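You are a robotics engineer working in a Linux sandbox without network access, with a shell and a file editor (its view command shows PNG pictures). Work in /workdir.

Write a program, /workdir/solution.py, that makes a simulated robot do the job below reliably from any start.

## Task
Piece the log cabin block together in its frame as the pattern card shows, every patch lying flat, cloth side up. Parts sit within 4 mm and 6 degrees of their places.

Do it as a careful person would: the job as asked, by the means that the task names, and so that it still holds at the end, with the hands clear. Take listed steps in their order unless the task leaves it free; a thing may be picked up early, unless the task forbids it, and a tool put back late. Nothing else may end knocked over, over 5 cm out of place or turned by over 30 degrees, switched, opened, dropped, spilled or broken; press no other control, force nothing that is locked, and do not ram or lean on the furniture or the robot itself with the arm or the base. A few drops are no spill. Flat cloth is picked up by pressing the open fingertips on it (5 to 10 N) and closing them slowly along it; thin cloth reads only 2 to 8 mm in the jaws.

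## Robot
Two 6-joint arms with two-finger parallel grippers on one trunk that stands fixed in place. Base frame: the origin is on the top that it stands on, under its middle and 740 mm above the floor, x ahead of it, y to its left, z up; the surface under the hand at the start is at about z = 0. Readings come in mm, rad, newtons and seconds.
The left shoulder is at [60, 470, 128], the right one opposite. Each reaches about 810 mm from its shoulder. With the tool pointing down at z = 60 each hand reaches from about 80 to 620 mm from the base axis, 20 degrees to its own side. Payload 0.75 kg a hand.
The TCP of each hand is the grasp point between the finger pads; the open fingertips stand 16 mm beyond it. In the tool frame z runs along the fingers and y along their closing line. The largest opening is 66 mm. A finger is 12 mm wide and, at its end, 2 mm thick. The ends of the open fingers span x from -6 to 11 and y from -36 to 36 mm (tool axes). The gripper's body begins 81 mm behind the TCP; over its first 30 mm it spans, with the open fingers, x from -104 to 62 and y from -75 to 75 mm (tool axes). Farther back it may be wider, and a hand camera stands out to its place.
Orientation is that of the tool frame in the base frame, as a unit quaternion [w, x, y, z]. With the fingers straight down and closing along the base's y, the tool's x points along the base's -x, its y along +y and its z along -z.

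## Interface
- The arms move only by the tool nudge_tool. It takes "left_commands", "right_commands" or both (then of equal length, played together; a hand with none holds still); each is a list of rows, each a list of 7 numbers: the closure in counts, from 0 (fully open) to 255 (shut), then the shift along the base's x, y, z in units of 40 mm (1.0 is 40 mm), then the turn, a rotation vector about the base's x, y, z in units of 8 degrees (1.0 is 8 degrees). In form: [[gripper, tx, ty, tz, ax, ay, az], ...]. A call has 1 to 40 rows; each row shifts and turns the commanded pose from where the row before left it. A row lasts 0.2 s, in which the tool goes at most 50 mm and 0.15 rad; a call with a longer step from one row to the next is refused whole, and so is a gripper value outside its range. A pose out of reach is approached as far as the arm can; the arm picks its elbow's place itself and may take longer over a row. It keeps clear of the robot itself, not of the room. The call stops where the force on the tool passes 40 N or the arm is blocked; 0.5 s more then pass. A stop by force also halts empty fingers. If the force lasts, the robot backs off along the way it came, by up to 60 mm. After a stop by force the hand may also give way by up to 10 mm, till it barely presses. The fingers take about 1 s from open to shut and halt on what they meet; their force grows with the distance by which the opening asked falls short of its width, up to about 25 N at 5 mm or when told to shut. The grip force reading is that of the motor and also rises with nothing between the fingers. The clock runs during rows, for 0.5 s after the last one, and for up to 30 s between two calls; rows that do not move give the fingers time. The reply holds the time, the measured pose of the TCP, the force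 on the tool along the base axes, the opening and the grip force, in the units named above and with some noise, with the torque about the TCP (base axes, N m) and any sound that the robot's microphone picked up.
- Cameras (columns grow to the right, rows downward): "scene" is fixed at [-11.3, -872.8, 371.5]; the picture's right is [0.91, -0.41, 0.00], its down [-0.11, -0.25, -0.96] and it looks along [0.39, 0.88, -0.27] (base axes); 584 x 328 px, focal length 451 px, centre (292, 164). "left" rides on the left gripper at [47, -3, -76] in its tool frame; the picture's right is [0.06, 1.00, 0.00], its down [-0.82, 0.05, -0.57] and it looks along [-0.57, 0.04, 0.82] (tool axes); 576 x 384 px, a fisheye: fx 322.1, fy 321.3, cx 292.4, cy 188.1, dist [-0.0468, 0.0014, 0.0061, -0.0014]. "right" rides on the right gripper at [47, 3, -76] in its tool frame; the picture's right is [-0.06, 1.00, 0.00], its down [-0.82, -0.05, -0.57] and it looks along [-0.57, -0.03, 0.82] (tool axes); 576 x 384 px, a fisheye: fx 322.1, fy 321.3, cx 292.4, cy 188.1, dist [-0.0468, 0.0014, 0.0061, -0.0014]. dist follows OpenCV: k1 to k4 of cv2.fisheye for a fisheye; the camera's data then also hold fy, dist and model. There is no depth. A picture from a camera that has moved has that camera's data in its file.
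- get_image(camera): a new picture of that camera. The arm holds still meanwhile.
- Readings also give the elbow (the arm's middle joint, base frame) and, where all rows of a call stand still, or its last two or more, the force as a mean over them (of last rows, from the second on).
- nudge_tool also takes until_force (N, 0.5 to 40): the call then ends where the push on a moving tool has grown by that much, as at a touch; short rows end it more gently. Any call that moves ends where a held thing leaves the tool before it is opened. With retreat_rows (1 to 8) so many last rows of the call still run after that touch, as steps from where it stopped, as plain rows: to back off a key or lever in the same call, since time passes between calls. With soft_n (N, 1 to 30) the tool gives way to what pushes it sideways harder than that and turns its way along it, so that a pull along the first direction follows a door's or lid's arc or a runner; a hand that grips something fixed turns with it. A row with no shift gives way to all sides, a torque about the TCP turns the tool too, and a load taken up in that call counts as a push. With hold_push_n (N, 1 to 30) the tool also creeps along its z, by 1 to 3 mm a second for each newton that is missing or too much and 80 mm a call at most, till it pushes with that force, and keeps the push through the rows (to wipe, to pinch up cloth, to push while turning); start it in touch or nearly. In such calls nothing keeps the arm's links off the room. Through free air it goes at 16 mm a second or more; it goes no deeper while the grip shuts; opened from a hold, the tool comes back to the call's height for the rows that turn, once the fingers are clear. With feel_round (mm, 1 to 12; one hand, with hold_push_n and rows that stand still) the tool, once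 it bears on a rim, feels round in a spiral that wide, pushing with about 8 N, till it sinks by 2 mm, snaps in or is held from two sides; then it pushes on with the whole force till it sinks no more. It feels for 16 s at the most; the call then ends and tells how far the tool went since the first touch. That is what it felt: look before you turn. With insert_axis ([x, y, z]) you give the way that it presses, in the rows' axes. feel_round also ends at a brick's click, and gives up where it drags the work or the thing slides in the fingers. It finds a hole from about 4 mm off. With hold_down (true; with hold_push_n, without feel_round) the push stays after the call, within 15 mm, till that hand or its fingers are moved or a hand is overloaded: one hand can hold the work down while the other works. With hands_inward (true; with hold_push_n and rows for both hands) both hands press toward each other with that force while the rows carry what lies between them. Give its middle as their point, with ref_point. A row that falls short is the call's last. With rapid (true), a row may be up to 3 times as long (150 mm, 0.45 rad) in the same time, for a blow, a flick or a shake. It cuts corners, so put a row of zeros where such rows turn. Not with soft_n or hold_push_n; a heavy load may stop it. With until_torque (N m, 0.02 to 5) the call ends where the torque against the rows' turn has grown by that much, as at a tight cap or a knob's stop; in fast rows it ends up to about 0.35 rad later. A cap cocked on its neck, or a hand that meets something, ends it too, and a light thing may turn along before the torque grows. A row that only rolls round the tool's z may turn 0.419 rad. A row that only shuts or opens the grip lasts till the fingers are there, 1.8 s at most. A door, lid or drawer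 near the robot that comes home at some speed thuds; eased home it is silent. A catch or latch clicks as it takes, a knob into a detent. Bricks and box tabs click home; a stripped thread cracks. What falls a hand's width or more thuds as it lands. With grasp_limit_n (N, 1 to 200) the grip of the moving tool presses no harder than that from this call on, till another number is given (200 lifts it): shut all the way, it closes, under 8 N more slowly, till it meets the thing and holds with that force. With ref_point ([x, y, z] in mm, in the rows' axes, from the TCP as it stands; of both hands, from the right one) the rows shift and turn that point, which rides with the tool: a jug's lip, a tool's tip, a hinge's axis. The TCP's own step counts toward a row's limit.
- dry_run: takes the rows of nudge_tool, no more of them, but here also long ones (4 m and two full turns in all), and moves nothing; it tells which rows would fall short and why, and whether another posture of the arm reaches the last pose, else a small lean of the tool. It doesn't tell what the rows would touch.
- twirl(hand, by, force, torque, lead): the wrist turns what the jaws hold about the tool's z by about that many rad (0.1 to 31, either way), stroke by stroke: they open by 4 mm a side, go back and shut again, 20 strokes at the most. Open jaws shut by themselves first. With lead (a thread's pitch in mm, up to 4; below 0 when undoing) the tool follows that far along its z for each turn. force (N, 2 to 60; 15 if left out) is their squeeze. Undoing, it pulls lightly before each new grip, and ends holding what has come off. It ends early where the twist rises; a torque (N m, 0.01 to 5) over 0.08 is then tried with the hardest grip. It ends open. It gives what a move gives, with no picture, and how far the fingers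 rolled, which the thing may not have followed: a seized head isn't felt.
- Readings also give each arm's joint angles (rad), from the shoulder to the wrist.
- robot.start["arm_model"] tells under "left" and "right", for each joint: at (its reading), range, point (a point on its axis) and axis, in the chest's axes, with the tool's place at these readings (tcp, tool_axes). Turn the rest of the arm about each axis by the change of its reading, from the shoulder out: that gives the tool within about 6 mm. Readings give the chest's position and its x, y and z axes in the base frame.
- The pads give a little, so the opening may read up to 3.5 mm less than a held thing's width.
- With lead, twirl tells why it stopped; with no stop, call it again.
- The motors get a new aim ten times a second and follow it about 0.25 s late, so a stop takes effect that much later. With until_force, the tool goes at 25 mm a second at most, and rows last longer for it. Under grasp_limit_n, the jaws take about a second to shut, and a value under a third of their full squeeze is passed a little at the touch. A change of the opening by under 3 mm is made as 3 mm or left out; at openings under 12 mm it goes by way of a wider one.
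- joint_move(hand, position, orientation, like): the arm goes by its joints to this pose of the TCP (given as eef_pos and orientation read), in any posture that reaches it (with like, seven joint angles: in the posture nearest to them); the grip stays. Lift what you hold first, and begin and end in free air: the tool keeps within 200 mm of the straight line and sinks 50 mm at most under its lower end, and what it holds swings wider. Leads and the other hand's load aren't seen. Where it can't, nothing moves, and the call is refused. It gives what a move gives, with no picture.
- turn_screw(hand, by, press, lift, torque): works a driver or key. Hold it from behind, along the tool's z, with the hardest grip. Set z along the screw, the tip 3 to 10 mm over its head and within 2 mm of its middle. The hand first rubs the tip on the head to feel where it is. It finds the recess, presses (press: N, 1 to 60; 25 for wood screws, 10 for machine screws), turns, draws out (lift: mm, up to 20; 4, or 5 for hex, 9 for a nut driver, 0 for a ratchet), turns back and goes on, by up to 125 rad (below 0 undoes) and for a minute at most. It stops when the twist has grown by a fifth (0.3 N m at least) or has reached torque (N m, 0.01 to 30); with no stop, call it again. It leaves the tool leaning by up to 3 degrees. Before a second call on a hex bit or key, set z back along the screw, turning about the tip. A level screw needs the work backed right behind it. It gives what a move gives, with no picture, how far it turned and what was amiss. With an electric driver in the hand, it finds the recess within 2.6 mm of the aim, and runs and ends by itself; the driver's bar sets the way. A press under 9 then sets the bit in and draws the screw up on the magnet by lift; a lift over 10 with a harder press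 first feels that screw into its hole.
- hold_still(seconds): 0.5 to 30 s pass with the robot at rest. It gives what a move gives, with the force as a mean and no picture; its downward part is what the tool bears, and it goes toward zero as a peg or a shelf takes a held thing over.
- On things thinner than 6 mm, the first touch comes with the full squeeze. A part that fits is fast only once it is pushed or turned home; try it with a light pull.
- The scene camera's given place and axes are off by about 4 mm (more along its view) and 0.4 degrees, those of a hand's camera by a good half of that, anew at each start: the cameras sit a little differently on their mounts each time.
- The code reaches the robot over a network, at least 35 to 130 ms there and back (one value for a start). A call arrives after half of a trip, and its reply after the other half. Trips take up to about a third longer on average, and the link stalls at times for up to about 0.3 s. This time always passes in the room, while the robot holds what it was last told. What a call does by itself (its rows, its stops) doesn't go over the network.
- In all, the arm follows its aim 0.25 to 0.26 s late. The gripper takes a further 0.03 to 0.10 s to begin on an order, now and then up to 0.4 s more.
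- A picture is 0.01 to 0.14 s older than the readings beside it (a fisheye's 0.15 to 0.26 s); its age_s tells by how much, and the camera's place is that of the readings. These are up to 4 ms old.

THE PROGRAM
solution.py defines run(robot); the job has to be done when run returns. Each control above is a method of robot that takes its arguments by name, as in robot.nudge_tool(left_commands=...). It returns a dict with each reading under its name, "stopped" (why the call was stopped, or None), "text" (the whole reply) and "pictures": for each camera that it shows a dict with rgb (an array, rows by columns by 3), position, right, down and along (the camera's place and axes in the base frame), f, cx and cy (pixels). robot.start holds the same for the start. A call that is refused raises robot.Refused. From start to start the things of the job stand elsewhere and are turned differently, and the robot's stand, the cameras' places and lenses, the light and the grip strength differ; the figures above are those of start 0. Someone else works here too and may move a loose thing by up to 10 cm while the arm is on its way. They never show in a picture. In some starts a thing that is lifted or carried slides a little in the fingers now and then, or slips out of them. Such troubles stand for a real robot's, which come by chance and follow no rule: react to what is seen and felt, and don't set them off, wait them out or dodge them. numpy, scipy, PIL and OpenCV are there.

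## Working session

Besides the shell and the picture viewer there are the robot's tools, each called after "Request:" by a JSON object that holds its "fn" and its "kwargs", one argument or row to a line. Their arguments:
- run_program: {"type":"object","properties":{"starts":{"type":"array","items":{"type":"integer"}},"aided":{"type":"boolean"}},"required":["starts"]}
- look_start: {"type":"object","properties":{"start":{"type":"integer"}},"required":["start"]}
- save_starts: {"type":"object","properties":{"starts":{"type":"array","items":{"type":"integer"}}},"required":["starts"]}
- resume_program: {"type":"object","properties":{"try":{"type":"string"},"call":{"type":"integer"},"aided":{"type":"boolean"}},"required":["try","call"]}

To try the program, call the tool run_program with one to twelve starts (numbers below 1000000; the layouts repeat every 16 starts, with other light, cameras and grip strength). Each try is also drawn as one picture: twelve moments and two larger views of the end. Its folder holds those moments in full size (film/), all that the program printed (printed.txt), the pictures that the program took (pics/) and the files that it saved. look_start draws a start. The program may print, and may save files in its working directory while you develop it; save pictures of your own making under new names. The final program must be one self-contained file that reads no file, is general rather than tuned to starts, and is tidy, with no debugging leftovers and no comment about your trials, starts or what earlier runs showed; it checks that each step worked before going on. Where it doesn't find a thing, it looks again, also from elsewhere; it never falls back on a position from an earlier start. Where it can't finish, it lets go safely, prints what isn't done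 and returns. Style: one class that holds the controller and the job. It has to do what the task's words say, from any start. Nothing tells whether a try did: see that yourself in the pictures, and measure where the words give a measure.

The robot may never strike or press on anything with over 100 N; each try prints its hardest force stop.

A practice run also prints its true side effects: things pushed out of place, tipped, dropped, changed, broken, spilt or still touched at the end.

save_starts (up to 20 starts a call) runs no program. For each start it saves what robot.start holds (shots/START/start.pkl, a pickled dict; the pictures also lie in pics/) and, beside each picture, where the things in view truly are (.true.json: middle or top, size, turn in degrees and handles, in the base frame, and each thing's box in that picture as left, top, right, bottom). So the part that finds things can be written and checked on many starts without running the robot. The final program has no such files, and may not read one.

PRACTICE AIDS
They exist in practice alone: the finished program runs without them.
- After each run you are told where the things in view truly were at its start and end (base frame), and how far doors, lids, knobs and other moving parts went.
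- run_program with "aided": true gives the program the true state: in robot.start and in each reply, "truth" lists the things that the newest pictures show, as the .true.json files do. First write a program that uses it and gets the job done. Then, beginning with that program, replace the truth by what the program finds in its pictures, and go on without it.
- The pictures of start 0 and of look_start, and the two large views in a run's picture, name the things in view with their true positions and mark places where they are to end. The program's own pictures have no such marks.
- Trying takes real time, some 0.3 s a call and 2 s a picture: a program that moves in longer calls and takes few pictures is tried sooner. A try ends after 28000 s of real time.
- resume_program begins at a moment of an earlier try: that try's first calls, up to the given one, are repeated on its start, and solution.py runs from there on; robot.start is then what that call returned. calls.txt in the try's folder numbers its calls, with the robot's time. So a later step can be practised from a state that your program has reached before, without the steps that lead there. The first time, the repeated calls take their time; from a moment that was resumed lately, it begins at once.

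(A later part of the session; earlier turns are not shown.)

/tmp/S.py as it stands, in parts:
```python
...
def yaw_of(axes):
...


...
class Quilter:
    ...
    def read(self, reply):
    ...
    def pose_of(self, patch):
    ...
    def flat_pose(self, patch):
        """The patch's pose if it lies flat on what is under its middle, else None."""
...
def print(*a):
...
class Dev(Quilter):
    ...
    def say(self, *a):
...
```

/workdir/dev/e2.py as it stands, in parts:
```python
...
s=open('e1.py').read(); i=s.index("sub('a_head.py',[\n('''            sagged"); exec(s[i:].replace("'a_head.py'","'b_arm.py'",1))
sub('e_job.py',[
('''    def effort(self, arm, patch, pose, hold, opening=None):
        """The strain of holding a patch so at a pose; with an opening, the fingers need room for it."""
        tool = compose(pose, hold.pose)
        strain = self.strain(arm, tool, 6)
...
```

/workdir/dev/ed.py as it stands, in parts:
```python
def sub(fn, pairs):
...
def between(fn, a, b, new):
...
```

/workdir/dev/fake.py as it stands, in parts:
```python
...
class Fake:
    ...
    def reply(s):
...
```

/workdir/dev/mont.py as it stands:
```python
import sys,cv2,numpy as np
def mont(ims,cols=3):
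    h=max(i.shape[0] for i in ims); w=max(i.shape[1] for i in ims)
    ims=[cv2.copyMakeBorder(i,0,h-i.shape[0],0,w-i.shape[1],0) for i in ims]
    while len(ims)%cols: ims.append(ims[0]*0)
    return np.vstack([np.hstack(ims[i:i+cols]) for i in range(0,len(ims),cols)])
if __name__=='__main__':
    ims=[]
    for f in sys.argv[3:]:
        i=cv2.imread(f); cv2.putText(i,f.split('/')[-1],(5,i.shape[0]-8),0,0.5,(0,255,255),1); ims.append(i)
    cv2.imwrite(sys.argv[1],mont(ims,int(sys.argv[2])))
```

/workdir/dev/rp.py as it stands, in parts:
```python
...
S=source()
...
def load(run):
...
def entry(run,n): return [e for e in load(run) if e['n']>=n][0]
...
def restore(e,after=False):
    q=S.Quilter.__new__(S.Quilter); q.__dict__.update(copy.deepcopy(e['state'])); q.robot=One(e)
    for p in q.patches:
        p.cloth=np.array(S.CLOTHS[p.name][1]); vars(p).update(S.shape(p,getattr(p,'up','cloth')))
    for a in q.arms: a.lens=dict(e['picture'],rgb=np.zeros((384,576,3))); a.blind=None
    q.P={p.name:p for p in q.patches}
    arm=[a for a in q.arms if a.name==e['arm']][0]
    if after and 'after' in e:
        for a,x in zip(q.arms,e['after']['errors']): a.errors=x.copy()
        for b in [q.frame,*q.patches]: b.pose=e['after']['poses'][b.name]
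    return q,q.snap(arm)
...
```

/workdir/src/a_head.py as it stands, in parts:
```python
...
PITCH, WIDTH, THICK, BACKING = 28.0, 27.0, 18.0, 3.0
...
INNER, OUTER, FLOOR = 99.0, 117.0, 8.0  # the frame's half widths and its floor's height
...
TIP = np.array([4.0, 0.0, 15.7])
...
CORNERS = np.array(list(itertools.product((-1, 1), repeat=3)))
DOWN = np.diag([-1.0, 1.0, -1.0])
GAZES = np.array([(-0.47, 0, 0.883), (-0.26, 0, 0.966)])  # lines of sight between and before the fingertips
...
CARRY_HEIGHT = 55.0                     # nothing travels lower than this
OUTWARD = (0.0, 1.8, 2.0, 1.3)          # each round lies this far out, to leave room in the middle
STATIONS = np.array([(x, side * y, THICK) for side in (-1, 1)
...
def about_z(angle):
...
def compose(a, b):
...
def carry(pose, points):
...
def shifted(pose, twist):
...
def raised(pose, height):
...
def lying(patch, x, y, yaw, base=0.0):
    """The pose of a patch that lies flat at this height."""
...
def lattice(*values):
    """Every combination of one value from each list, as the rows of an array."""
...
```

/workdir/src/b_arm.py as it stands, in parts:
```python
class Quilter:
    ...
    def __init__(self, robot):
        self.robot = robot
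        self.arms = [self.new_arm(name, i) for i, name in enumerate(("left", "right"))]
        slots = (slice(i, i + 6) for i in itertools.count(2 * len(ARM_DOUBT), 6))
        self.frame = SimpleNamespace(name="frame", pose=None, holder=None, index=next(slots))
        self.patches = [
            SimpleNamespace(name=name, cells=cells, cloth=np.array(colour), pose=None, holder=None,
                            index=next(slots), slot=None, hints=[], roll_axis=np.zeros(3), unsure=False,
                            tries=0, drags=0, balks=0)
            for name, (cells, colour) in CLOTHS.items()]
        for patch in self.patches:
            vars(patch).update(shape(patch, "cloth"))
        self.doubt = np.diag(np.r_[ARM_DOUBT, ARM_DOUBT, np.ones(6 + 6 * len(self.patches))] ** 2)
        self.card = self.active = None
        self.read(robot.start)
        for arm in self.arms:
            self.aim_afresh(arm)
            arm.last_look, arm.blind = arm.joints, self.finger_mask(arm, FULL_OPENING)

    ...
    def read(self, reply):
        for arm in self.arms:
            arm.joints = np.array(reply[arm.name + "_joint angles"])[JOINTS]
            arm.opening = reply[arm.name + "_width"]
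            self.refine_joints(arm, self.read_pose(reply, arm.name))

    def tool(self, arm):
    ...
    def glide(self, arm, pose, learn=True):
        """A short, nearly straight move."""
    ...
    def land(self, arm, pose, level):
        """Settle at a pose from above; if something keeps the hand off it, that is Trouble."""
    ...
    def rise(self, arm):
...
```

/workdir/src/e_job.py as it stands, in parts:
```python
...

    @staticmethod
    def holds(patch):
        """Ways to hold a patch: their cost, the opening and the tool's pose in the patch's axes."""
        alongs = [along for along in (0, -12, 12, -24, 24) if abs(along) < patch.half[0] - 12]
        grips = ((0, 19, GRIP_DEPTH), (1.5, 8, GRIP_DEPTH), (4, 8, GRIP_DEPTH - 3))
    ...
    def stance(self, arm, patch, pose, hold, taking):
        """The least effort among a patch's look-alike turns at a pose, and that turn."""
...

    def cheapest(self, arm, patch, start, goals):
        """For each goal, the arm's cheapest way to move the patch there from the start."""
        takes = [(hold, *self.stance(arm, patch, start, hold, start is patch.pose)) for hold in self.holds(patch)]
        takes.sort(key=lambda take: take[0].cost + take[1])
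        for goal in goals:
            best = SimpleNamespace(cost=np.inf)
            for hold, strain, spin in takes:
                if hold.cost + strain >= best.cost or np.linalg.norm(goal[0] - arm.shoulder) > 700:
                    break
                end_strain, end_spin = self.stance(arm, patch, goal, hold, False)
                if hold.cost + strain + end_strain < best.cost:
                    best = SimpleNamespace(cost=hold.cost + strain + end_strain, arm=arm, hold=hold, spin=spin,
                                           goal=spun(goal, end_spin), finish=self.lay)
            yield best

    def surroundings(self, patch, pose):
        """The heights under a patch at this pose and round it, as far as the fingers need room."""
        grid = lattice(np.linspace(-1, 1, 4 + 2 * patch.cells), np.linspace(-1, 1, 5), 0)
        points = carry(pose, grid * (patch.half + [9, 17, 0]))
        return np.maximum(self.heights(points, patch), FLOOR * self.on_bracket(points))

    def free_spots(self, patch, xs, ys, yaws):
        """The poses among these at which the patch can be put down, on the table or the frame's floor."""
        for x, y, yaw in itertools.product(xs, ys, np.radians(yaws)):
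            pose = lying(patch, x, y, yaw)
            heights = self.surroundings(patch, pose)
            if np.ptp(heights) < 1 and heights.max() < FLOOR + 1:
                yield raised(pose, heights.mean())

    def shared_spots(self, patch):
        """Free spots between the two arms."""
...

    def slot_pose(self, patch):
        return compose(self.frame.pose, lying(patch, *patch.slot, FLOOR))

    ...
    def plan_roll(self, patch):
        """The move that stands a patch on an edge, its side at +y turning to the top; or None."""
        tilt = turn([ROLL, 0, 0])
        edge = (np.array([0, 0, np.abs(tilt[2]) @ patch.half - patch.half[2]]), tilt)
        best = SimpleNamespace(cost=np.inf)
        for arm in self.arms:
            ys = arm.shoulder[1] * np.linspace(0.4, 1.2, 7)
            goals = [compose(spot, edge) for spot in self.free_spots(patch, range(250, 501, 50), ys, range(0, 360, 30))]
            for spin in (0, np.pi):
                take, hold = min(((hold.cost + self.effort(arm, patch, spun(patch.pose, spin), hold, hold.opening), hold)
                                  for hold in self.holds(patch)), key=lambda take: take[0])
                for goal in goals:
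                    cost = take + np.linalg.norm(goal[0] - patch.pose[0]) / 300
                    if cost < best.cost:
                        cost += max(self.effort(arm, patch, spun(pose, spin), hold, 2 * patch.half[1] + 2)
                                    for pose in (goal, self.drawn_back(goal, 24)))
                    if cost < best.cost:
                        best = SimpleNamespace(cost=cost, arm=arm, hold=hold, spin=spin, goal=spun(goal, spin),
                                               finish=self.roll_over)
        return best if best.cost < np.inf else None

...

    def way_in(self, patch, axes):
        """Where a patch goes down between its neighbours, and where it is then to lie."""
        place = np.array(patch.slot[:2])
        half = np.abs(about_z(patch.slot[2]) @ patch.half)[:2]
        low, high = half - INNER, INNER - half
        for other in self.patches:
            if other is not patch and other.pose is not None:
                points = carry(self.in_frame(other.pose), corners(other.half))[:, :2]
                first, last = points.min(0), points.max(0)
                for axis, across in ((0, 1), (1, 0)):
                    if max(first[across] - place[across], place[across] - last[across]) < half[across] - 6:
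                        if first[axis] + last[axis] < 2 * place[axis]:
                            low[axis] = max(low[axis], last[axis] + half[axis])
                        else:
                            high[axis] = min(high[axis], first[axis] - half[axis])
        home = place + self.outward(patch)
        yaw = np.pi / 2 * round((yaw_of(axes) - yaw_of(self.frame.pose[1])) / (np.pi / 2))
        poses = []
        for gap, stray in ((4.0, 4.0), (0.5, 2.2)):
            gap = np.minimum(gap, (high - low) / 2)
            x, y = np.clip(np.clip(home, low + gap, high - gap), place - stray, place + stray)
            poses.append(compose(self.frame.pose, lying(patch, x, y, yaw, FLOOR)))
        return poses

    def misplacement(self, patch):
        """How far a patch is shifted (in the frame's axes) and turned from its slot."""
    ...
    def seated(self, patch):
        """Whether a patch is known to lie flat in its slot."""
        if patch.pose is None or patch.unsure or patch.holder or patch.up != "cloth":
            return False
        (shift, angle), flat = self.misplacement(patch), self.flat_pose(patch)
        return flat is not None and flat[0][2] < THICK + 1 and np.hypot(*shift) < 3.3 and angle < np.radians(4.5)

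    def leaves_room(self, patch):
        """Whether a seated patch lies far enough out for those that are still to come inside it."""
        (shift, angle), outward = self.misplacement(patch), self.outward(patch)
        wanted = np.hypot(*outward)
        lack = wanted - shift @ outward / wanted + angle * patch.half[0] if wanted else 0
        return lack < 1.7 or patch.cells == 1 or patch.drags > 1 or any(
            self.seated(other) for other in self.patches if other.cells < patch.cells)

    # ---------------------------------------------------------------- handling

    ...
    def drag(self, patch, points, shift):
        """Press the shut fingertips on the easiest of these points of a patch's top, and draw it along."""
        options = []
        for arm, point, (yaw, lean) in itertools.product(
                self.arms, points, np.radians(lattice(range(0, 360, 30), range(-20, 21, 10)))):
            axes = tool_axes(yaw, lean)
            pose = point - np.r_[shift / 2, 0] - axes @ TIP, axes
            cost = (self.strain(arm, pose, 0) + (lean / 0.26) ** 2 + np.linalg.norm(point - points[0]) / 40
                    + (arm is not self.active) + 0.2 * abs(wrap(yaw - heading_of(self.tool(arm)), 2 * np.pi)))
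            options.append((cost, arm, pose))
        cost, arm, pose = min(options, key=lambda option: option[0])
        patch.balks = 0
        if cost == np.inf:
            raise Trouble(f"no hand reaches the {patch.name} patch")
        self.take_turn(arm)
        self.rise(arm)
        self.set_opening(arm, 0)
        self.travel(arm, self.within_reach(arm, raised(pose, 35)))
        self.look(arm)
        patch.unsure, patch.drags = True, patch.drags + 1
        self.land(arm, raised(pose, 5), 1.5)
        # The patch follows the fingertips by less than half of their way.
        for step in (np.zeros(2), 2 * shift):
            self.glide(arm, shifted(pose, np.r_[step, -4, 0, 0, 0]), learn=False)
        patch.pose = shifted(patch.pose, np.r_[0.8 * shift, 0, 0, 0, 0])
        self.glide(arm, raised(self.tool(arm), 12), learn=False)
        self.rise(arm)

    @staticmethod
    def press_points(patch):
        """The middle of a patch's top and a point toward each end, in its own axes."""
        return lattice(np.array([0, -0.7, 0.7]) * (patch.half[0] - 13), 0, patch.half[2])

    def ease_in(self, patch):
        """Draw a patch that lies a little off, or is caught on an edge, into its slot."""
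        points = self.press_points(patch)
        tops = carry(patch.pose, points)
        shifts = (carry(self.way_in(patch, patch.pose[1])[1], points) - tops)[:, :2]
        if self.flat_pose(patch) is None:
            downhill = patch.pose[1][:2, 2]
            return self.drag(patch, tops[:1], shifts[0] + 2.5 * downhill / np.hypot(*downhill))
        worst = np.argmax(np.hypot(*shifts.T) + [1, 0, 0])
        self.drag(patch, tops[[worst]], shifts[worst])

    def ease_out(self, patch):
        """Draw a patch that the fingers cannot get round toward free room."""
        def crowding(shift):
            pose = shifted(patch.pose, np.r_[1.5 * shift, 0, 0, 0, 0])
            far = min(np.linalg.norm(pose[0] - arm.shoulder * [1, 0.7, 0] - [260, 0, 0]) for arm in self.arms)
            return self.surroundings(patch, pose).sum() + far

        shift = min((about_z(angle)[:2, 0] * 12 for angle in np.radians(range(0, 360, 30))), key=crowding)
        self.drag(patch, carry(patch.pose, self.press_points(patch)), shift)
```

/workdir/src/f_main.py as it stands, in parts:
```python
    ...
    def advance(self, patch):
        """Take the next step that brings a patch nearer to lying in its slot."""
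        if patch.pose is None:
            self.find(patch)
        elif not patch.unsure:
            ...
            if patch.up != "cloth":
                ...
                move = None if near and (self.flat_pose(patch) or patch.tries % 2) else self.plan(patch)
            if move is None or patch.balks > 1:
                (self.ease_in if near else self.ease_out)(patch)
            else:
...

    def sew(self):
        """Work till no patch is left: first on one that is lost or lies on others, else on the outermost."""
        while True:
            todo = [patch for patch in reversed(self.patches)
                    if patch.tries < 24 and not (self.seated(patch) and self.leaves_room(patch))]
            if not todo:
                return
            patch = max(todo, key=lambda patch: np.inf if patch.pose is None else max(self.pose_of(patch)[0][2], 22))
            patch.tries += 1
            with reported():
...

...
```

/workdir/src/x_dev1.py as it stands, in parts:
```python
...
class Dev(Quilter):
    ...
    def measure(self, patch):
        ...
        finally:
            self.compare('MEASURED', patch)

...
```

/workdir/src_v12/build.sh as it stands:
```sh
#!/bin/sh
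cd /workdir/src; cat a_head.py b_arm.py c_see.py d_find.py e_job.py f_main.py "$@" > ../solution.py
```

```bash
cd /workdir/dev; ./key.sh 023_start15 | grep "==== brown"; ./key.sh 019_start15 | grep "==== brown"; cat > z1.py <<'P'
from rp import *
np.set_printoptions(suppress=True, linewidth=200, precision=2)
e=entry('23.47',83); q,v=restore(e,True)
p=q.P['brown']; slot=q.slot_pose(p); print(p.pose[0],slot[0])
sp=q.shared_spots(p); print(len(sp),[ (s[0][:2].round().tolist(),round(np.degrees(S.yaw_of(s[1])))) for s in sp][:30])
for a in q.arms:
    print(a.name,a.errors[:6],a.errors[12:20])
    for nm,pose,tk in (('start',p.pose,True),('slot',slot,False)):
        c=[(round(h.cost+q.stance(a,p,pose,h,tk)[0],1)) for h in q.holds(p)]; print(' ',nm,min(c),np.isfinite(c).sum())
    print('  from start',[round(m.cost,1) for m in q.cheapest(a,p,p.pose,sp)][:30]); print('  from slot',[round(m.cost,1) for m in q.cheapest(a,p,slot,sp)][:30])
for o in q.patches: print(o.name,o.pose[0].round(),round(np.degrees(S.yaw_of(o.pose[1]))))
P
python3 z1.py
```

```text
[214 #100] ==== brown right cost 3.1 set_down lean 0 [ 4 0 16.7] 46 [322 0 17] 1.2s
[251 #119] ==== brown left cost 0 lay lean 0 [ 4 0 16.7] 46 [375 90 17] 0.4s
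[206 #85] ==== brown right cost 3.1 set_down lean 0 [ 4 0 16.7] 46 [322 0 17] 1.4s
[240 #104] ==== brown left cost 0 lay lean 0 [ 4 0 16.7] 46 [375 90 17] 0.5s
[ 316.63 -223.44    8.9 ] [375.21  92.23  17.1 ]
0 []
left [-0.    0.01 -0.   -0.01 -0.    0.01] [-0.85  2.75 -0.44  0.   -0.01  0.    0.17  0.39]
  start inf 0
  slot 0.0 165
  from start []
  from slot []
right [-0.01 -0.   -0.    0.04 -0.01 -0.02] [ 2.48  0.07 -1.78  0.   -0.   -0.    0.8  -0.83]
  start 0.0 165
  slot inf 0
  from start []
  from slot []
red [448. 381.   9.] 16
cream [ 537. -350.    9.] 39
yellow [535. 256.   9.] 117
green [ 478. -352.    9.] 66
teal [ 212. -363.    9.] 95
pink [544. 378.   9.] 165
white [ 245. -159.    9.] 163
blue [159.  33.   9.] 102
purple [190. 424.   9.] 76
orange [ 383. -336.    9.] 82
beige [326. 288.   9.] 26
brown [ 317. -223.    9.] -1
black [277.   8.  17.] -90
```

```bash
cd /workdir/dev; cat > acc.py <<'P'
import re,sys,glob,numpy as np
SL=dict(black=(-84,0),brown=(14,84),beige=(84,-14),orange=(0,-84),purple=(-56,0),blue=(14,56),white=(56,-14),pink=(0,-56),teal=(-28,0),green=(14,28),yellow=(28,-14),cream=(0,-28),red=(0,0))
import pickle
np.set_printoptions(suppress=True, linewidth=200, precision=2)
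E={k:[] for k in SL}; T={k:[] for k in SL}
for d in sum((sorted(glob.glob('/workdir/runs/%03d_start*'%int(a))) for a in sys.argv[1:]),[]):
    try: txt=open(d+'/say.txt').read()
    except FileNotFoundError: continue
    fr=np.array(pickle.load(open(d+'/log.pkl','rb'))[-1]['truth']['block']['centre'][:2]); row=[]
    for m in re.finditer(r'END (\w+) cloth est .*? off \[(.*?)\] \| true \[(.*?)\]',txt):
        n=m.group(1); e=np.array(m.group(2).split(),float); t=np.array(m.group(3).split(','),float)[:2]-fr-SL[n]
        if np.hypot(*t)<10: E[n].append(e); T[n].append(t); row.append((np.hypot(*t),np.hypot(*e),n))
    print(d[-12:],' '.join('%s %.1f/%.1f'%(n,t,e) for t,e,n in sorted(row)[::-1][:4]),'drags',txt.count('DRAG'))
for k in SL:
    e,t=np.array(E[k]),np.array(T[k]); print('%-7s'%k,'true mean',t.mean(0),'sd',t.std(0),'| est-true mean',(e-t).mean(0),'sd',(e-t).std(0))
P
python3 acc.py 19 23
```

```text
/019_start10 cream 2.2/2.8 purple 2.2/2.6 teal 2.2/2.5 brown 2.2/1.7 drags 5
/019_start11 teal 3.2/2.6 cream 3.0/2.0 purple 2.8/2.9 pink 2.8/1.8 drags 0
/019_start12 green 3.2/2.0 cream 2.2/2.5 teal 2.2/1.6 black 2.2/1.2 drags 1
/019_start13 cream 2.2/2.3 pink 2.2/2.1 orange 2.2/1.7 brown 2.2/1.1 drags 13
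/019_start14 cream 3.0/2.5 blue 2.2/1.9 purple 2.2/1.6 brown 2.2/1.5 drags 2
/019_start15 yellow 3.2/3.1 teal 3.2/3.0 brown 2.2/2.3 orange 2.0/1.9 drags 2
/023_start15 pink 3.6/2.7 yellow 3.2/3.2 red 3.0/2.8 blue 2.8/2.7 drags 8
/023_start18 teal 3.2/2.9 cream 2.2/2.3 pink 2.2/2.3 brown 2.2/1.5 drags 4
/023_start27 cream 3.0/2.6 blue 2.8/2.9 white 2.2/1.9 yellow 2.2/1.4 drags 1
/023_start47 blue 3.2/2.8 green 3.2/2.3 teal 3.0/2.5 purple 2.8/2.0 drags 25
black   true mean [-1.2 -0.2] sd [0.6  0.75] | est-true mean [0.02 0.18] sd [0.64 0.86]
brown   true mean [-1.56  1.11] sd [0.83 0.31] | est-true mean [ 0.33 -0.67] sd [0.55 0.5 ]
beige   true mean [1.2 0.5] sd [0.4  0.67] | est-true mean [-0.14 -0.3 ] sd [0.52 0.59]
orange  true mean [-0.3 -1.4] sd [0.9  0.49] | est-true mean [-0.14 -0.06] sd [0.52 0.46]
purple  true mean [-1.56 -0.33] sd [0.83 1.25] | est-true mean [ 0.09 -0.08] sd [0.2  0.52]
blue    true mean [0.  1.5] sd [1.26 0.81] | est-true mean [0.18 0.05] sd [0.21 0.48]
white   true mean [1.5 0.1] sd [0.5  0.83] | est-true mean [-0.03 -0.08] sd [0.3 0.6]
pink    true mean [ 0.3 -1.8] sd [1.19 0.4 ] | est-true mean [-0.42 -0.02] sd [0.6  0.52]
teal    true mean [-2.   0.1] sd [1.1  0.83] | est-true mean [ 0.03 -0.07] sd [0.37 0.47]
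green   true mean [-0.5  1.7] sd [0.5 0.9] | est-true mean [ 0.16 -0.29] sd [0.45 0.49]
yellow  true mean [ 1.6 -0.2] sd [0.8  0.75] | est-true mean [ 0.04 -0.15] sd [0.48 0.6 ]
cream   true mean [-0.4 -2.2] sd [0.66 0.6 ] | est-true mean [0.07 0.05] sd [0.36 0.52]
red     true mean [ 0.2 -0.4] sd [1.17 0.8 ] | est-true mean [-0.13 -0.03] sd [0.26 0.45]
```

```bash
cd /workdir/dev; for r in 019_start10 019_start13 019_start14 023_start15 023_start18 023_start27; do echo $r; ./key.sh $r | grep -B1 -A1 "DRAG" | grep -v "^--" | sed -E 's/ cloth est \[[^]]*\]//; s/MEASURED/M/' | cut -c1-110 | uniq; done | head -120
```

```text
019_start10
[513 #258] M purple yaw 90.2 tilt 7.7 off [-2.2 -0.1] | true [252, 4, 26] -90 tilt 8
[513 #258] DRAG purple [247.23 3.92 35.4 ] [ 0.49 -3.42]
[533 #270] M purple yaw 90.2 tilt 7.4 off [-1.9 -1.9] | true [252, 3, 26] -90 tilt 8
[612 #324] M blue yaw 0.2 tilt 0 off [ 0.6 -1 ] | true [325, 60, 17] 0 tilt 0
[612 #324] DRAG blue [320.09 60.25 26.11] [-0.63 0.14]
[634 #337] M blue yaw 0.2 tilt 0 off [ 1 -1.3] | true [325, 59, 17] 0 tilt 0
[634 #337] DRAG blue [320.42 59.88 26.11] [-0.96 0.87]
[650 #348] M blue yaw 0.1 tilt 0.1 off [ 0.6 -0.7] | true [324, 60, 17] 0 tilt 0
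[823 #458] M green yaw -179.9 tilt 0 off [-0.1 0 ] | true [324, 33, 17] -180 tilt 0
[823 #458] DRAG green [319.48 33.27 26.17] [0.06 0.54]
[841 #470] M green yaw -179.7 tilt 0 off [0.1 1.3] | true [324, 34, 17] -180 tilt 0
[876 #493] M yellow yaw -91.2 tilt 0 off [ 0.7 -0.5] | true [339, -10, 17] 89 tilt 0
[876 #493] DRAG yellow [334.29 -9.23 26.14] [1.14 0.47]
[896 #506] M yellow yaw -91.4 tilt 0 off [ 1 -0.6] | true [339, -10, 17] 89 tilt 0
019_start13
[451 #230] M blue yaw -0.2 tilt 0 off [-0.2 0.3] | true [375, 61, 17] 180 tilt 0
[451 #230] DRAG blue [375.43 59.01 26.06] [0.23 1.02]
[474 #244] M blue yaw -0.2 tilt 0 off [-0.2 0.2] | true [375, 61, 17] 180 tilt 0
[474 #244] DRAG blue [375.51 58.92 26.04] [0.18 0.98]
[492 #256] M blue yaw -0.2 tilt 0 off [0.2 0.7] | true [375, 62, 17] 180 tilt 0
[676 #372] ==== yellow no plan
[676 #372] DRAG yellow [637.2 361.33 17.98] [-12 0]
[704 #384] M yellow yaw 36.7 tilt 0 | true [628, 364, 9] -143 tilt 0
[704 #384] ==== yellow no plan
[704 #384] DRAG yellow [630.28 362.36 17.99] [-12 0]
[731 #395] M yellow yaw 36.8 tilt 0 | true [621, 365, 9] -143 tilt 0
[731 #395] ==== yellow no plan
[731 #395] DRAG yellow [622.86 362.59 17.99] [-12 0]
[759 #407] M yellow yaw 37 tilt 0 | true [615, 364, 9] -143 tilt 0
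[759 #407] ==== yellow no plan
[759 #407] DRAG yellow [617.56 362.26 18 ] [-12 0]
[787 #420] M yellow yaw 37.1 tilt 0 | true [608, 365, 9] -143 tilt 0
[787 #420] ==== yellow no plan
[787 #420] DRAG yellow [610.25 362.84 17.99] [-12 0]
[815 #432] M yellow yaw 37.2 tilt 0 | true [601, 365, 9] -143 tilt 0
[815 #432] ==== yellow no plan
[815 #432] DRAG yellow [603.44 362.82 17.98] [-12 0]
[841 #443] M yellow yaw 37.1 tilt 0 | true [595, 365, 9] -143 tilt 0
[841 #443] ==== yellow no plan
[841 #443] DRAG yellow [597.64 362.82 17.99] [-12 0]
[868 #454] M yellow yaw 37 tilt 0 | true [590, 365, 9] -143 tilt 0
[868 #454] ==== yellow no plan
[868 #454] DRAG yellow [592.57 362.67 17.99] [-12 0]
[896 #467] M yellow yaw 36.9 tilt 0 | true [584, 365, 9] -143 tilt 0
[896 #467] ==== yellow no plan
[896 #467] DRAG yellow [586.39 363.12 17.99] [-12 0]
[926 #481] M yellow yaw 36.9 tilt 0 | true [578, 365, 9] -143 tilt 0
[926 #481] ==== yellow no plan
[926 #481] DRAG yellow [580.21 363.16 17.99] [-12 0]
[958 #495] M yellow yaw 37.1 tilt 0 | true [571, 365, 9] -143 tilt 0
[958 #495] ==== yellow no plan
[958 #495] DRAG yellow [573.39 363.46 17.98] [-12 0]
[990 #510] M yellow yaw 37.4 tilt 0 | true [564, 365, 9] -143 tilt 0
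019_start14
[381 #153] M brown yaw 0.1 tilt 3.6 off [0.6 1.7] | true [374, 90, 17] 0 tilt 0
[381 #153] DRAG brown [382.79 90.17 27.99] [-1.48 -2.42]
[407 #167] M brown yaw 0.4 tilt 4 off [-0.1 -0.8] | true [375, 87, 17] 0 tilt 0
[458 #196] M brown yaw 0.2 tilt 4.2 off [0 0.4] | true [374, 89, 17] 0 tilt 0
[458 #196] DRAG brown [382.38 89.99 28.08] [-0.75 2.28]
[474 #208] M brown yaw -0.1 tilt 0 off [-1.4 1.2] | true [373, 90, 17] 0 tilt 0
023_start15
[192 #87] M black yaw -89.6 tilt 0 off [ 0.3 -0.5] | true [276, 4, 17] 90 tilt 0
[192 #87] DRAG black [278.08 5.37 26.07] [-1.3 0.52]
[214 #100] M black yaw -89.6 tilt 0.1 off [-0.9 -0.6] | true [276, 3, 17] 90 tilt 0
[385 #205] ==== purple no plan
[385 #205] DRAG purple [190.16 420.89 18.12] [10.39 -6 ]
[412 #219] M purple yaw 75.8 tilt 0 | true [207, 410, 9] 76 tilt 0
[462 #245] M purple yaw 90.5 tilt 0 off [-0.4 0.4] | true [304, 5, 17] -90 tilt 0
[462 #245] DRAG purple [305.48 6.09 26.03] [ 0.08 -0.44]
[482 #258] M purple yaw 90.6 tilt 0 off [ 1.4 -2.2] | true [305, 3, 17] -90 tilt 0
[607 #339] M pink yaw -179.6 tilt 0 off [ 2.8 -1.9] | true [363, -53, 17] 0 tilt 0
[607 #339] DRAG pink [364.99 -52.02 26.08] [-2.81 0.28]
[631 #351] M pink yaw -179.6 tilt 0 off [ 1.7 -1.9] | true [363, -53, 17] 0 tilt 0
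[676 #378] M teal yaw -90.9 tilt 0 off [-0.1 -0.3] | true [332, 5, 17] 89 tilt 0
[676 #378] DRAG teal [333.73 5.42 26.05] [0.42 0.31]
[694 #390] M teal yaw -91 tilt 0 off [-0 -0.2] | true [332, 5, 17] 89 tilt 0
[694 #390] DRAG teal [333.87 5.52 26.06] [0.31 0.21]
[714 #401] M teal yaw -90.8 tilt 0 off [0.2 1 ] | true [333, 6, 17] 89 tilt 0
[803 #455] M yellow yaw 90.5 tilt 0 off [ 2.6 -2.1] | true [391, -11, 17] -90 tilt 0
[803 #455] DRAG yellow [392.55 -10.06 26.09] [-0.77 2.11]
[820 #466] M yellow yaw 90.3 tilt 0 off [ 2.6 -1.5] | true [391, -11, 17] -90 tilt 0
[1037 #548] M red yaw 0.1 tilt 0 off [ 2.2 -0.2] | true [363, 5, 17] -90 tilt 0
[1046 #552] DRAG yellow [393.11 -9.56 26.03] [-1.36 1.59]
[1065 #565] M yellow yaw 90.1 tilt 0 off [ 2.1 -1.5] | true [391, -10, 17] -90 tilt 0
023_start18
[423 #239] M blue yaw -0.1 tilt 0 off [-0.5 -0 ] | true [374, 61, 17] 0 tilt 0
[423 #239] DRAG blue [373.34 60.03 26.1 ] [0.46 1.13]
[445 #253] M blue yaw 0.1 tilt 0 off [-0.5 -0.5] | true [374, 61, 17] 0 tilt 0
[445 #253] DRAG blue [373.35 59.6 26.08] [0.46 1.43]
[464 #266] M blue yaw -0.1 tilt 0 off [ 0.2 -0.4] | true [375, 61, 17] 0 tilt 0
[637 #375] M green yaw -179.7 tilt 0 off [-1.4 0.1] | true [373, 33, 17] -180 tilt 0
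[637 #375] DRAG green [372.57 32.13 26.12] [1.36 0.29]
[655 #387] M green yaw -179.8 tilt 0 off [-1.2 0.2] | true [374, 33, 17] -180 tilt 0
[698 #411] M yellow yaw 90.9 tilt 0 off [ 0.9 -0.6] | true [390, -9, 17] -89 tilt 0
[698 #411] DRAG green [372.96 32.11 26.15] [0.95 0.17]
[715 #423] M green yaw -179.9 tilt 0 off [-0.7 -0.6] | true [374, 32, 17] -180 tilt 0
023_start27
[934 #452] M white yaw 90.1 tilt 0 off [ 1.3 -0.5] | true [418, -59, 17] -90 tilt 0
[934 #452] DRAG purple [304.95 -45.19 26.19] [1.06 2.99]
[956 #465] M purple yaw -89.6 tilt 0 off [0.6 1.5] | true [305, -42, 17] -90 tilt 0
```

```bash
cd /workdir/dev; cat > dr.py <<'P'
import re,sys,glob,numpy as np
np.set_printoptions(suppress=True, linewidth=200, precision=1)
A=lambda s:np.array(s.replace(',',' ').split(),float)
for d in sum((sorted(glob.glob('/workdir/runs/%03d_start*'%int(a))) for a in sys.argv[1:]),[]):
    L=open(d+'/say.txt').read().split('\n'); last={}; k=0
    for i,l in enumerate(L):
        m=re.search(r'MEASURED (\w+) \w+ est \[(.*?)\]',l)
        if m: last[m.group(1)]=A(m.group(2))
        m=re.search(r'DRAG (\w+) \[(.*?)\] \[(.*?)\]',l)
        if m:
            n=m.group(1); s=A(m.group(3)); g=[]; land=None
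            for x in L[i+1:]:
                if 'settle' in x and not g: land=A(re.findall(r'\((.*?)\|',x)[-1]) if '(' in x else None
                if '  glide' in x: g.append([A(y) for y in re.findall(r'\[(.*?)\]',x)[1:]])
                mm=re.search(r'MEASURED %s \w+ est \[(.*?)\]'%n,x)
                if mm: break
            k+=1
            if len(g)<2 or n not in last or not mm or k>7: continue
            print(d[-7:],'%-6s'%n,'want',s,'down drift',(g[0][0]-land)[:2] if land is not None else '', 'tip',2*s+(g[1][0]-g[0][0])[:2],'z',g[0][0][2]-4,g[1][0][2]-4,'F',g[0][2],g[1][2],'moved',(A(mm.group(1))-last[n])[:2])
P
python3 dr.py 19 23 | sed -E 's/ +/ /g; s/([0-9]\.[0-9])[0-9]+/\1/g'
```

```text
start10 purple want [ 0.5 -3.4] down drift [0.2 0.4] tip [ 0.4 -5.9] z -0.7 -0.7 F [ 0. -0.4 12.4] [1.5 4.3 1. ] moved [ 0.2 -1.8]
start10 blue want [-0.6 0.1] down drift [1.1 0.3] tip [ 0.1 -0.1] z -1.0 -1.0 F [-1.1 3.3 8.7] [-0.8 2.1 8.5] moved [ 0.3 -0.4]
start10 blue want [-1. 0.9] down drift [-0.8 0.2] tip [-0.6 1.1] z -1.0 -0.7 F [-2.6 2.6 6.2] [ 3.5 -4.5 0.2] moved [-0.3 0.6]
start10 green want [0.1 0.5] down drift [-0.2 -0.3] tip [0.5 0.8] z -0.5 -0.5 F [ 0.9 1.2 12.1] [-2.2 -4.9 1.1] moved [0.1 1.2]
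start10 yellow want [1.1 0.5] down drift tip [ 0.2 -0.1] z -0.8 -1.0 F [-0.2 0.5 7.7] [-1.3 0.3 5.9] moved [ 0.3 -0.2]
start12 beige want [ 1.8 -0.9] down drift tip [ 1.3 -1.1] z 1.4 1.2 F [-0.4 1.2 7.4] [-4. 3.6 3.9] moved [ 3.2 -1.5]
start13 blue want [0.2 1. ] down drift tip [-0.1 -0.1] z -0.5 -0.5 F [-1.2 1.5 7.2] [ 1.3 -1.6 8.2] moved [ 0.1 -0.1]
start13 blue want [0.2 1. ] down drift [1.1 0.3] tip [-0.2 0.4] z -1.0 -0.8 F [-1.8 1.4 13.3] [ 3.9 -4.6 0.5] moved [0.4 0.5]
start13 yellow want [-12. 0.] down drift [0.1 0.9] tip [-23.3 1.6] z 1.5 1.7 F [-1.5 -0.3 6. ] [6.7 0.1 0.9] moved [-7.2 0.9]
start13 yellow want [-12. 0.] down drift [ 2.8 -1.6] tip [-23.2 0.4] z 1.2 1.5 F [-0.5 1.7 9.2] [ 5.7 -1.3 0.9] moved [-7.4 0.2]
start13 yellow want [-12. 0.] down drift [1.5 0.5] tip [-23. 0.7] z 0.2 0.4 F [ 0.7 -0.9 8.5] [ 6.2 -0.2 0.5] moved [-5.3 -0.3]
start13 yellow want [-12. 0.] down drift [0.5 0.6] tip [-24. 1.7] z 0.4 0.7 F [-0.3 -0.4 9.6] [ 6.6 0. -0.2] moved [-7.3 0.5]
start13 yellow want [-12. 0.] down drift [ 1.5 -0.3] tip [-23.6 1.6] z 0.4 0.4 F [ 0. 0.4 11.3] [6.3 0.3 1.6] moved [-6.9 0. ]
start14 brown want [-1.5 -2.4] down drift [ 1. -1.9] tip [ 0.7 -2.3] z -2.3 -2.4 F [-2.9 4.2 4.4] [-2.1 3.8 3. ] moved [-0.6 -2.5]
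start14 brown want [-0.8 2.3] down drift [-0.1 -0.1] tip [-0.9 3.3] z -2.5 -2.3 F [-0.5 1.9 5.4] [ 3.5 -3.7 0.1] moved [-1.4 0.8]
start15 teal want [ 2.5 -1.7] down drift [ 1.5 -0.3] tip [0.1 0. ] z -0.1 -0.1 F [-0.6 -2.1 7.2] [-2. -2. 8.3] moved [-3.8 -0.6]
start15 teal want [ 3.9 -1.8] down drift tip [ 5.3 -0.7] z 0.2 0.2 F [-0.2 -0.2 8.2] [-3.3 -4.5 1.5] moved [ 2. -0.1]
start15 black want [-1.3 0.5] down drift [ 0.3 -0.4] tip [-0.1 0. ] z -0.3 -0.2 F [-0.9 1.3 7.3] [ 2. -5.6 0.6] moved [-1.2 -0.1]
start15 purple want [ 0.1 -0.4] down drift tip [ 1. -1.7] z -0.2 -0.2 F [ 0.8 -0.2 9.2] [-2.2 5.3 4. ] moved [ 1.8 -2.7]
start15 pink want [-2.8 0.3] down drift [ 0.2 -0.3] tip [-3. -0.5] z -0.7 -0.5 F [ 0. -0.7 12.3] [ 3.3 4.8 -0.1] moved [-1.1 0. ]
start15 teal want [0.4 0.3] down drift [-0.9 -1. ] tip [0. 0.1] z -0.2 -0.2 F [ 1. 1. 10.8] [-2.8 -5.6 4. ] moved [0.2 0.1]
start15 teal want [0.3 0.2] down drift [0.5 0.2] tip [0.2 0.3] z -0.3 -0.3 F [-0.3 -2.2 7.3] [-0.6 -0.6 11.7] moved [0.1 1.2]
start15 yellow want [-0.8 2.1] down drift [ 0.1 -1. ] tip [-0.9 2.9] z 0.5 0.4 F [0.3 0.2 4.4] [ 4.4 -5.8 0.5] moved [0.1 0.6]
start18 blue want [0.5 1.1] down drift tip [0.2 0.1] z -1.0 -1.0 F [-2.2 1.4 12.8] [-1.3 1.8 10.6] moved [ 0.1 -0.4]
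start18 blue want [0.5 1.4] down drift tip [ 0. -0.] z -0.5 -0.2 F [-1.3 1.5 8.5] [-0.3 -0.3 9.1] moved [0.5 0. ]
start18 green want [1.4 0.3] down drift [-0.7 -0.3] tip [1. 1.3] z 0.2 0.5 F [1.8 2.9 6.6] [-4.4 -4.3 2.5] moved [0.1 0.2]
start18 green want [0.9 0.2] down drift [-0.1 0.2] tip [ 0.4 -0.8] z -0.5 -0.2 F [0.4 1.4 8.5] [-1.7 3.9 4. ] moved [ 0.5 -0.9]
start27 purple want [1.1 3. ] down drift [-0.3 1.6] tip [2.4 4.7] z -0.3 -0.1 F [-1.5 -2.2 8.4] [-2.2 -6.9 5.8] moved [1.9 4.3]
start47 brown want [-12. 0.] down drift [-0.3 -0.4] tip [-19.9 -1.2] z -0.2 -0.2 F [-2.6 -2.8 15.7] [4.5 1.9 3.6] moved [-19.6 -1. ]
start47 brown want [12. 0.] down drift [0.2 0.3] tip [20.3 3.8] z -0.3 -0.5 F [-2.5 -1.9 15.7] [-6.3 -2.6 10.9] moved [20.2 3.8]
start47 brown want [-10.4 -6. ] down drift [-0.6 0.2] tip [-19.1 -10.2] z -0.5 -0.2 F [-1.9 -1.7 12. ] [3.2 2.3 1.9] moved [-18.3 -9.9]
start47 brown want [10.4 6. ] down drift [1.1 0.3] tip [18.8 13. ] z -0.6 -0.2 F [-3.9 -3.6 15. ] [-6.8 -3.9 10.2] moved [18.8 13.5]
start47 brown want [-10.4 -6. ] down drift tip [-17.8 -11. ] z -0.1 0.0 F [-2.9 -3.1 16.7] [3.5 2. 2.6] moved [-15.9 -9.8]
start47 brown want [12. 0.] down drift [0.2 0. ] tip [20.9 3.9] z -0.5 -0.2 F [-4.3 -3.7 18. ] [-7.9 -3. 11.5] moved [21. 4.3]
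```

```bash
cd /workdir/dev; cat > e4.py <<'P'
from ed import *
between('e_job.py','    def free_spots(self','    def slot_pose','''    def free_spots(self, patch, poses):
        """The poses among these at which the patch can be put down, on the table or the frame's floor."""
        for pose in poses:
            heights = self.surroundings(patch, pose)
            if np.ptp(heights) < 1 and heights.max() < FLOOR + 1:
                yield raised(pose, heights.mean())

    def shared_spots(self, patch):
        """Free spots between the two arms."""
        grid = lattice(range(-14, 12), range(-20, 21), range(0, 180, 45)) * [PITCH / 2, PITCH / 2, np.radians(1)]
        poses = [compose(self.frame.pose, lying(patch, *spot)) for spot in grid]
        return list(self.free_spots(patch, [pose for pose in poses if abs(pose[0][1]) < 140]))

''')
sub('e_job.py',[
('''            ys = arm.shoulder[1] * np.linspace(0.4, 1.2, 7)
            goals = [compose(spot, edge) for spot in self.free_spots(patch, range(250, 501, 50), ys, range(0, 360, 30))]
''','''            grid = lattice(range(250, 501, 50), arm.shoulder[1] * np.linspace(0.4, 1.2, 7), AROUND)
            goals = [compose(spot, edge) for spot in self.free_spots(patch, [lying(patch, *spot) for spot in grid])]
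'''),
('patch.half + [9, 17, 0]','patch.half + [7, 17, 0]'),
('''    def cheapest(self''','''    def can_take(self, patch, pose):
        """Whether a hand gets its fingers round a patch at this pose, in an ordinary way."""
        return any(self.stance(arm, patch, pose, hold, True)[0] < np.inf
                   for arm in self.arms for hold in self.holds(patch) if hold.cost < 2.5)

    def cheapest(self'''),
('''    @staticmethod
    def outward(patch):
        """The step by which a patch is to lie outside its slot, to leave room in the middle."""
        place, half''','''    def outward(self, patch):
        """The step by which a patch is to lie outside its slot, to leave room for those to come inside it."""
        if all(self.seated(other) for other in self.patches if other.cells < patch.cells or other.cells == 1):
            return np.zeros(2)
        place, half'''),
('''        home = place + self.outward(patch)
        yaw = np.pi / 2 * round((yaw_of(axes) - yaw_of(self.frame.pose[1])) / (np.pi / 2))
        poses = []
''','''        home, poses = place + self.outward(patch), []
'''),
('''            x, y = np.clip(np.clip(home, low + gap, high - gap), place - stray, place + stray)
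            poses.append(compose(self.frame.pose, lying(patch, x, y, yaw, FLOOR)))
''','''            spot = np.clip(np.clip(home, low + gap, high - gap), place - stray, place + stray)
            poses.append(self.squared(patch, spot, axes))
'''),
('''    def way_in(self''','''    def squared(self, patch, place, axes):
        """The pose of a patch at this place on the frame's floor, square with the frame and nearest to these axes."""
        yaw = np.pi / 2 * round((yaw_of(axes) - yaw_of(self.frame.pose[1])) / (np.pi / 2))
        return compose(self.frame.pose, lying(patch, *place, yaw, FLOOR))

    def way_in(self'''),
('np.hypot(*shift) < 3.3 and angle < np.radians(4.5)','np.hypot(*shift) < 3.5 and angle < np.radians(4.5)'),
])
between('e_job.py','    def leaves_room','    # ---------------------------------------------------------------- handling','''    def neat(self, patch):
        """Whether a seated patch may be left alone: it lies well, and leaves room for those to come inside it."""
        (shift, angle), outward = self.misplacement(patch), self.outward(patch)
        wanted = np.hypot(*outward)
        lack = wanted - shift @ outward / wanted + angle * patch.half[0] if wanted else 0
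        is_last = patch.cells == 1 or any(self.seated(other) for other in self.patches if other.cells < patch.cells)
        return patch.drags > 3 or np.hypot(*shift) < 2.8 and (lack < 1.7 or is_last or patch.drags > 1)

''')
between('e_job.py','        self.land(arm, raised(pose, 5), 1.5)\n','    @staticmethod\n    def press_points','''        self.land(arm, raised(pose, 5), 1.5)
        self.glide(arm, raised(pose, -4), learn=False)
        pressed, lead = self.tool(arm), np.zeros(2)
        depth = 4 * np.clip(PRESS / max(arm.force[2], 1), 1, 2.2)
        for _ in range(6):
            rest = shift - (carry(self.tool(arm), TIP) - carry(pressed, TIP))[:2]
            if rest @ shift < 0.3 * np.hypot(*shift):
                break
            lead += rest
            self.glide(arm, shifted(pressed, np.r_[lead, -depth, 0, 0, 0]), learn=False)
        patch.pose = shifted(patch.pose, np.r_[shift, 0, 0, 0, 0])
        self.glide(arm, raised(self.tool(arm), 12), learn=False)
        self.rise(arm)

''')
between('e_job.py','    def ease_in(self',None,'''    def ease_in(self, patch):
        """Draw a patch that lies a little off, or is caught on an edge, into its slot."""
        points = self.press_points(patch)
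        tops, axes = carry(patch.pose, points), patch.pose[1]
        if self.flat_pose(patch) is None:
            shift = (carry(self.way_in(patch, axes)[1], points) - tops)[0, :2]
            return self.drag(patch, tops[:1], shift + 2.5 * axes[:2, 2] / np.hypot(*axes[:2, 2]))
        shifts = (carry(self.squared(patch, patch.slot[:2] + self.outward(patch), axes), points) - tops)[:, :2]
        worst = np.argmax(np.hypot(*shifts.T) + [1, 0, 0])
        self.drag(patch, tops[[worst]], shifts[worst])

    def ease_out(self, patch):
        """Draw a patch that the fingers cannot get round toward a place where they can."""
        def drawback(shift):
            poses = [shifted(patch.pose, np.r_[steps * shift, 0, 0, 0, 0]) for steps in (1, 3)]
            far = min(np.linalg.norm(poses[0][0] - arm.shoulder * [1, 0.7, 0] - [260, 0, 0]) for arm in self.arms)
            barred = sum(not self.can_take(patch, pose) for pose in poses)
            return self.surroundings(patch, poses[0]).sum() + far + 100 * barred

        shift = min((15 * about_z(angle)[:2, 0] for angle in AROUND), key=drawback)
        self.drag(patch, carry(patch.pose, self.press_points(patch)), shift)
''')
sub('e_job.py',[('''        for arm, point, (yaw, lean) in itertools.product(
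                self.arms, points, np.radians(lattice(range(0, 360, 30), range(-20, 21, 10)))):
''','''        for arm, point, yaw, lean in itertools.product(self.arms, points, AROUND, np.radians(range(-20, 21, 10))):
'''),
('pose = point - np.r_[shift / 2, 0] - axes @ TIP, axes','pose = point - np.r_[shift / 4, 0] - axes @ TIP, axes'),
('''        for other in self.patches:
            if self.seated(other):
''','''        for other in self.patches:
            other.waiting = False
            if self.seated(other):
''')])
sub('a_head.py',[('OUTWARD = (0.0, 1.8, 2.0, 1.3)          #','PRESS = 15.0                            # the force (N, as read) on a patch that is drawn along\nOUTWARD = (0.0, 1.5, 1.8, 1.3)          #'),
('DOWN = np.diag','AROUND = np.radians(range(0, 360, 30))\nDOWN = np.diag')])
sub('b_arm.py',[('''            arm.opening = reply[arm.name + "_width"]
''','''            arm.opening, arm.force = reply[arm.name + "_width"], reply[arm.name + "_contact_force"]
'''),('tries=0, drags=0, balks=0)','waiting=False, tries=0, drags=0, balks=0)')])
sub('f_main.py',[('''            if move is None or patch.balks > 1:
''','''            if move is None and not (near or patch.waiting) and self.can_take(patch, patch.pose):
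                patch.waiting = True
            elif move is None or patch.balks > 1:
'''),('self.leaves_room(patch)','self.neat(patch)'),
('''            patch = max(todo, key=lambda patch: np.inf if patch.pose is None else max(self.pose_of(patch)[0][2], 22))
''','''            patch = max(todo, key=self.urgency)
'''),
('''    def sew(self):
        """Work till no patch is left: first on one that is lost or lies on others, else on the outermost."""
''','''    def urgency(self, patch):
        """A lost patch comes first, then one that lies on others; one that waits for room comes last."""
        return np.inf if patch.pose is None else max(self.pose_of(patch)[0][2], 22) * (not patch.waiting)

    def sew(self):
        """Work on the patches from the outermost inward, till none is left."""
''')])
P
python3 e4.py; cd ../src; grep -n "free_spots" x_*.py; ./build.sh x_dev1.py x_run2.py; cd ../dev; sed -i "s/for p in q.patches:\$/for p in q.patches:\n        vars(p).setdefault('waiting',False); vars(p).setdefault('balks',0)/" rp.py; sed -i 's/^sp=q.shared_spots(p);/import time; t=time.time(); print(q.plan(p).cost,time.time()-t); sp=q.shared_spots(p);/' z1.py; python3 z1.py | head -12 | cut -c1-250; cat > z8.py <<'P'
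from rp import *
import time
for run,n,name in (('19.13',372,'yellow'),('23.15',205,'purple')):
    q,v=restore(entry(run,n),True); q.drag=lambda p,pts,s:print(name,p.pose[0].round(),s.round(1)); t=time.time(); q.ease_out(q.P[name]); print(time.time()-t)
P
python3 z8.py
```

```text
[ 316.63 -223.44    8.9 ] [375.21  92.23  17.1 ]
3.05915632261096 1.9699769020080566
7 [([334.0, 8.0], 90), ([348.0, 8.0], 90), ([362.0, 8.0], 90), ([376.0, 8.0], 90), ([390.0, 8.0], 90), ([404.0, 8.0], 90), ([418.0, 8.0], 90)]
left [-0.    0.01 -0.   -0.01 -0.    0.01] [-0.85  2.75 -0.44  0.   -0.01  0.    0.17  0.39]
  start inf 0
  slot 0.0 165
  from start [inf, inf, inf, inf, inf, inf, inf]
  from slot [np.float64(0.0), np.float64(0.0), np.float64(0.1), np.float64(0.1), np.float64(0.2), np.float64(0.3), np.float64(0.5)]
right [-0.01 -0.   -0.    0.04 -0.01 -0.02] [ 2.48  0.07 -1.78  0.   -0.   -0.    0.8  -0.83]
  start 0.0 165
  slot inf 0
  from start [np.float64(0.0), np.float64(0.1), np.float64(0.1), np.float64(0.2), np.float64(0.3), np.float64(0.5), np.float64(0.7)]
yellow [637. 361.   9.] [-13.    7.5]
0.19815707206726074
purple [190. 421.   9.] [13.  -7.5]
0.26883697509765625
```

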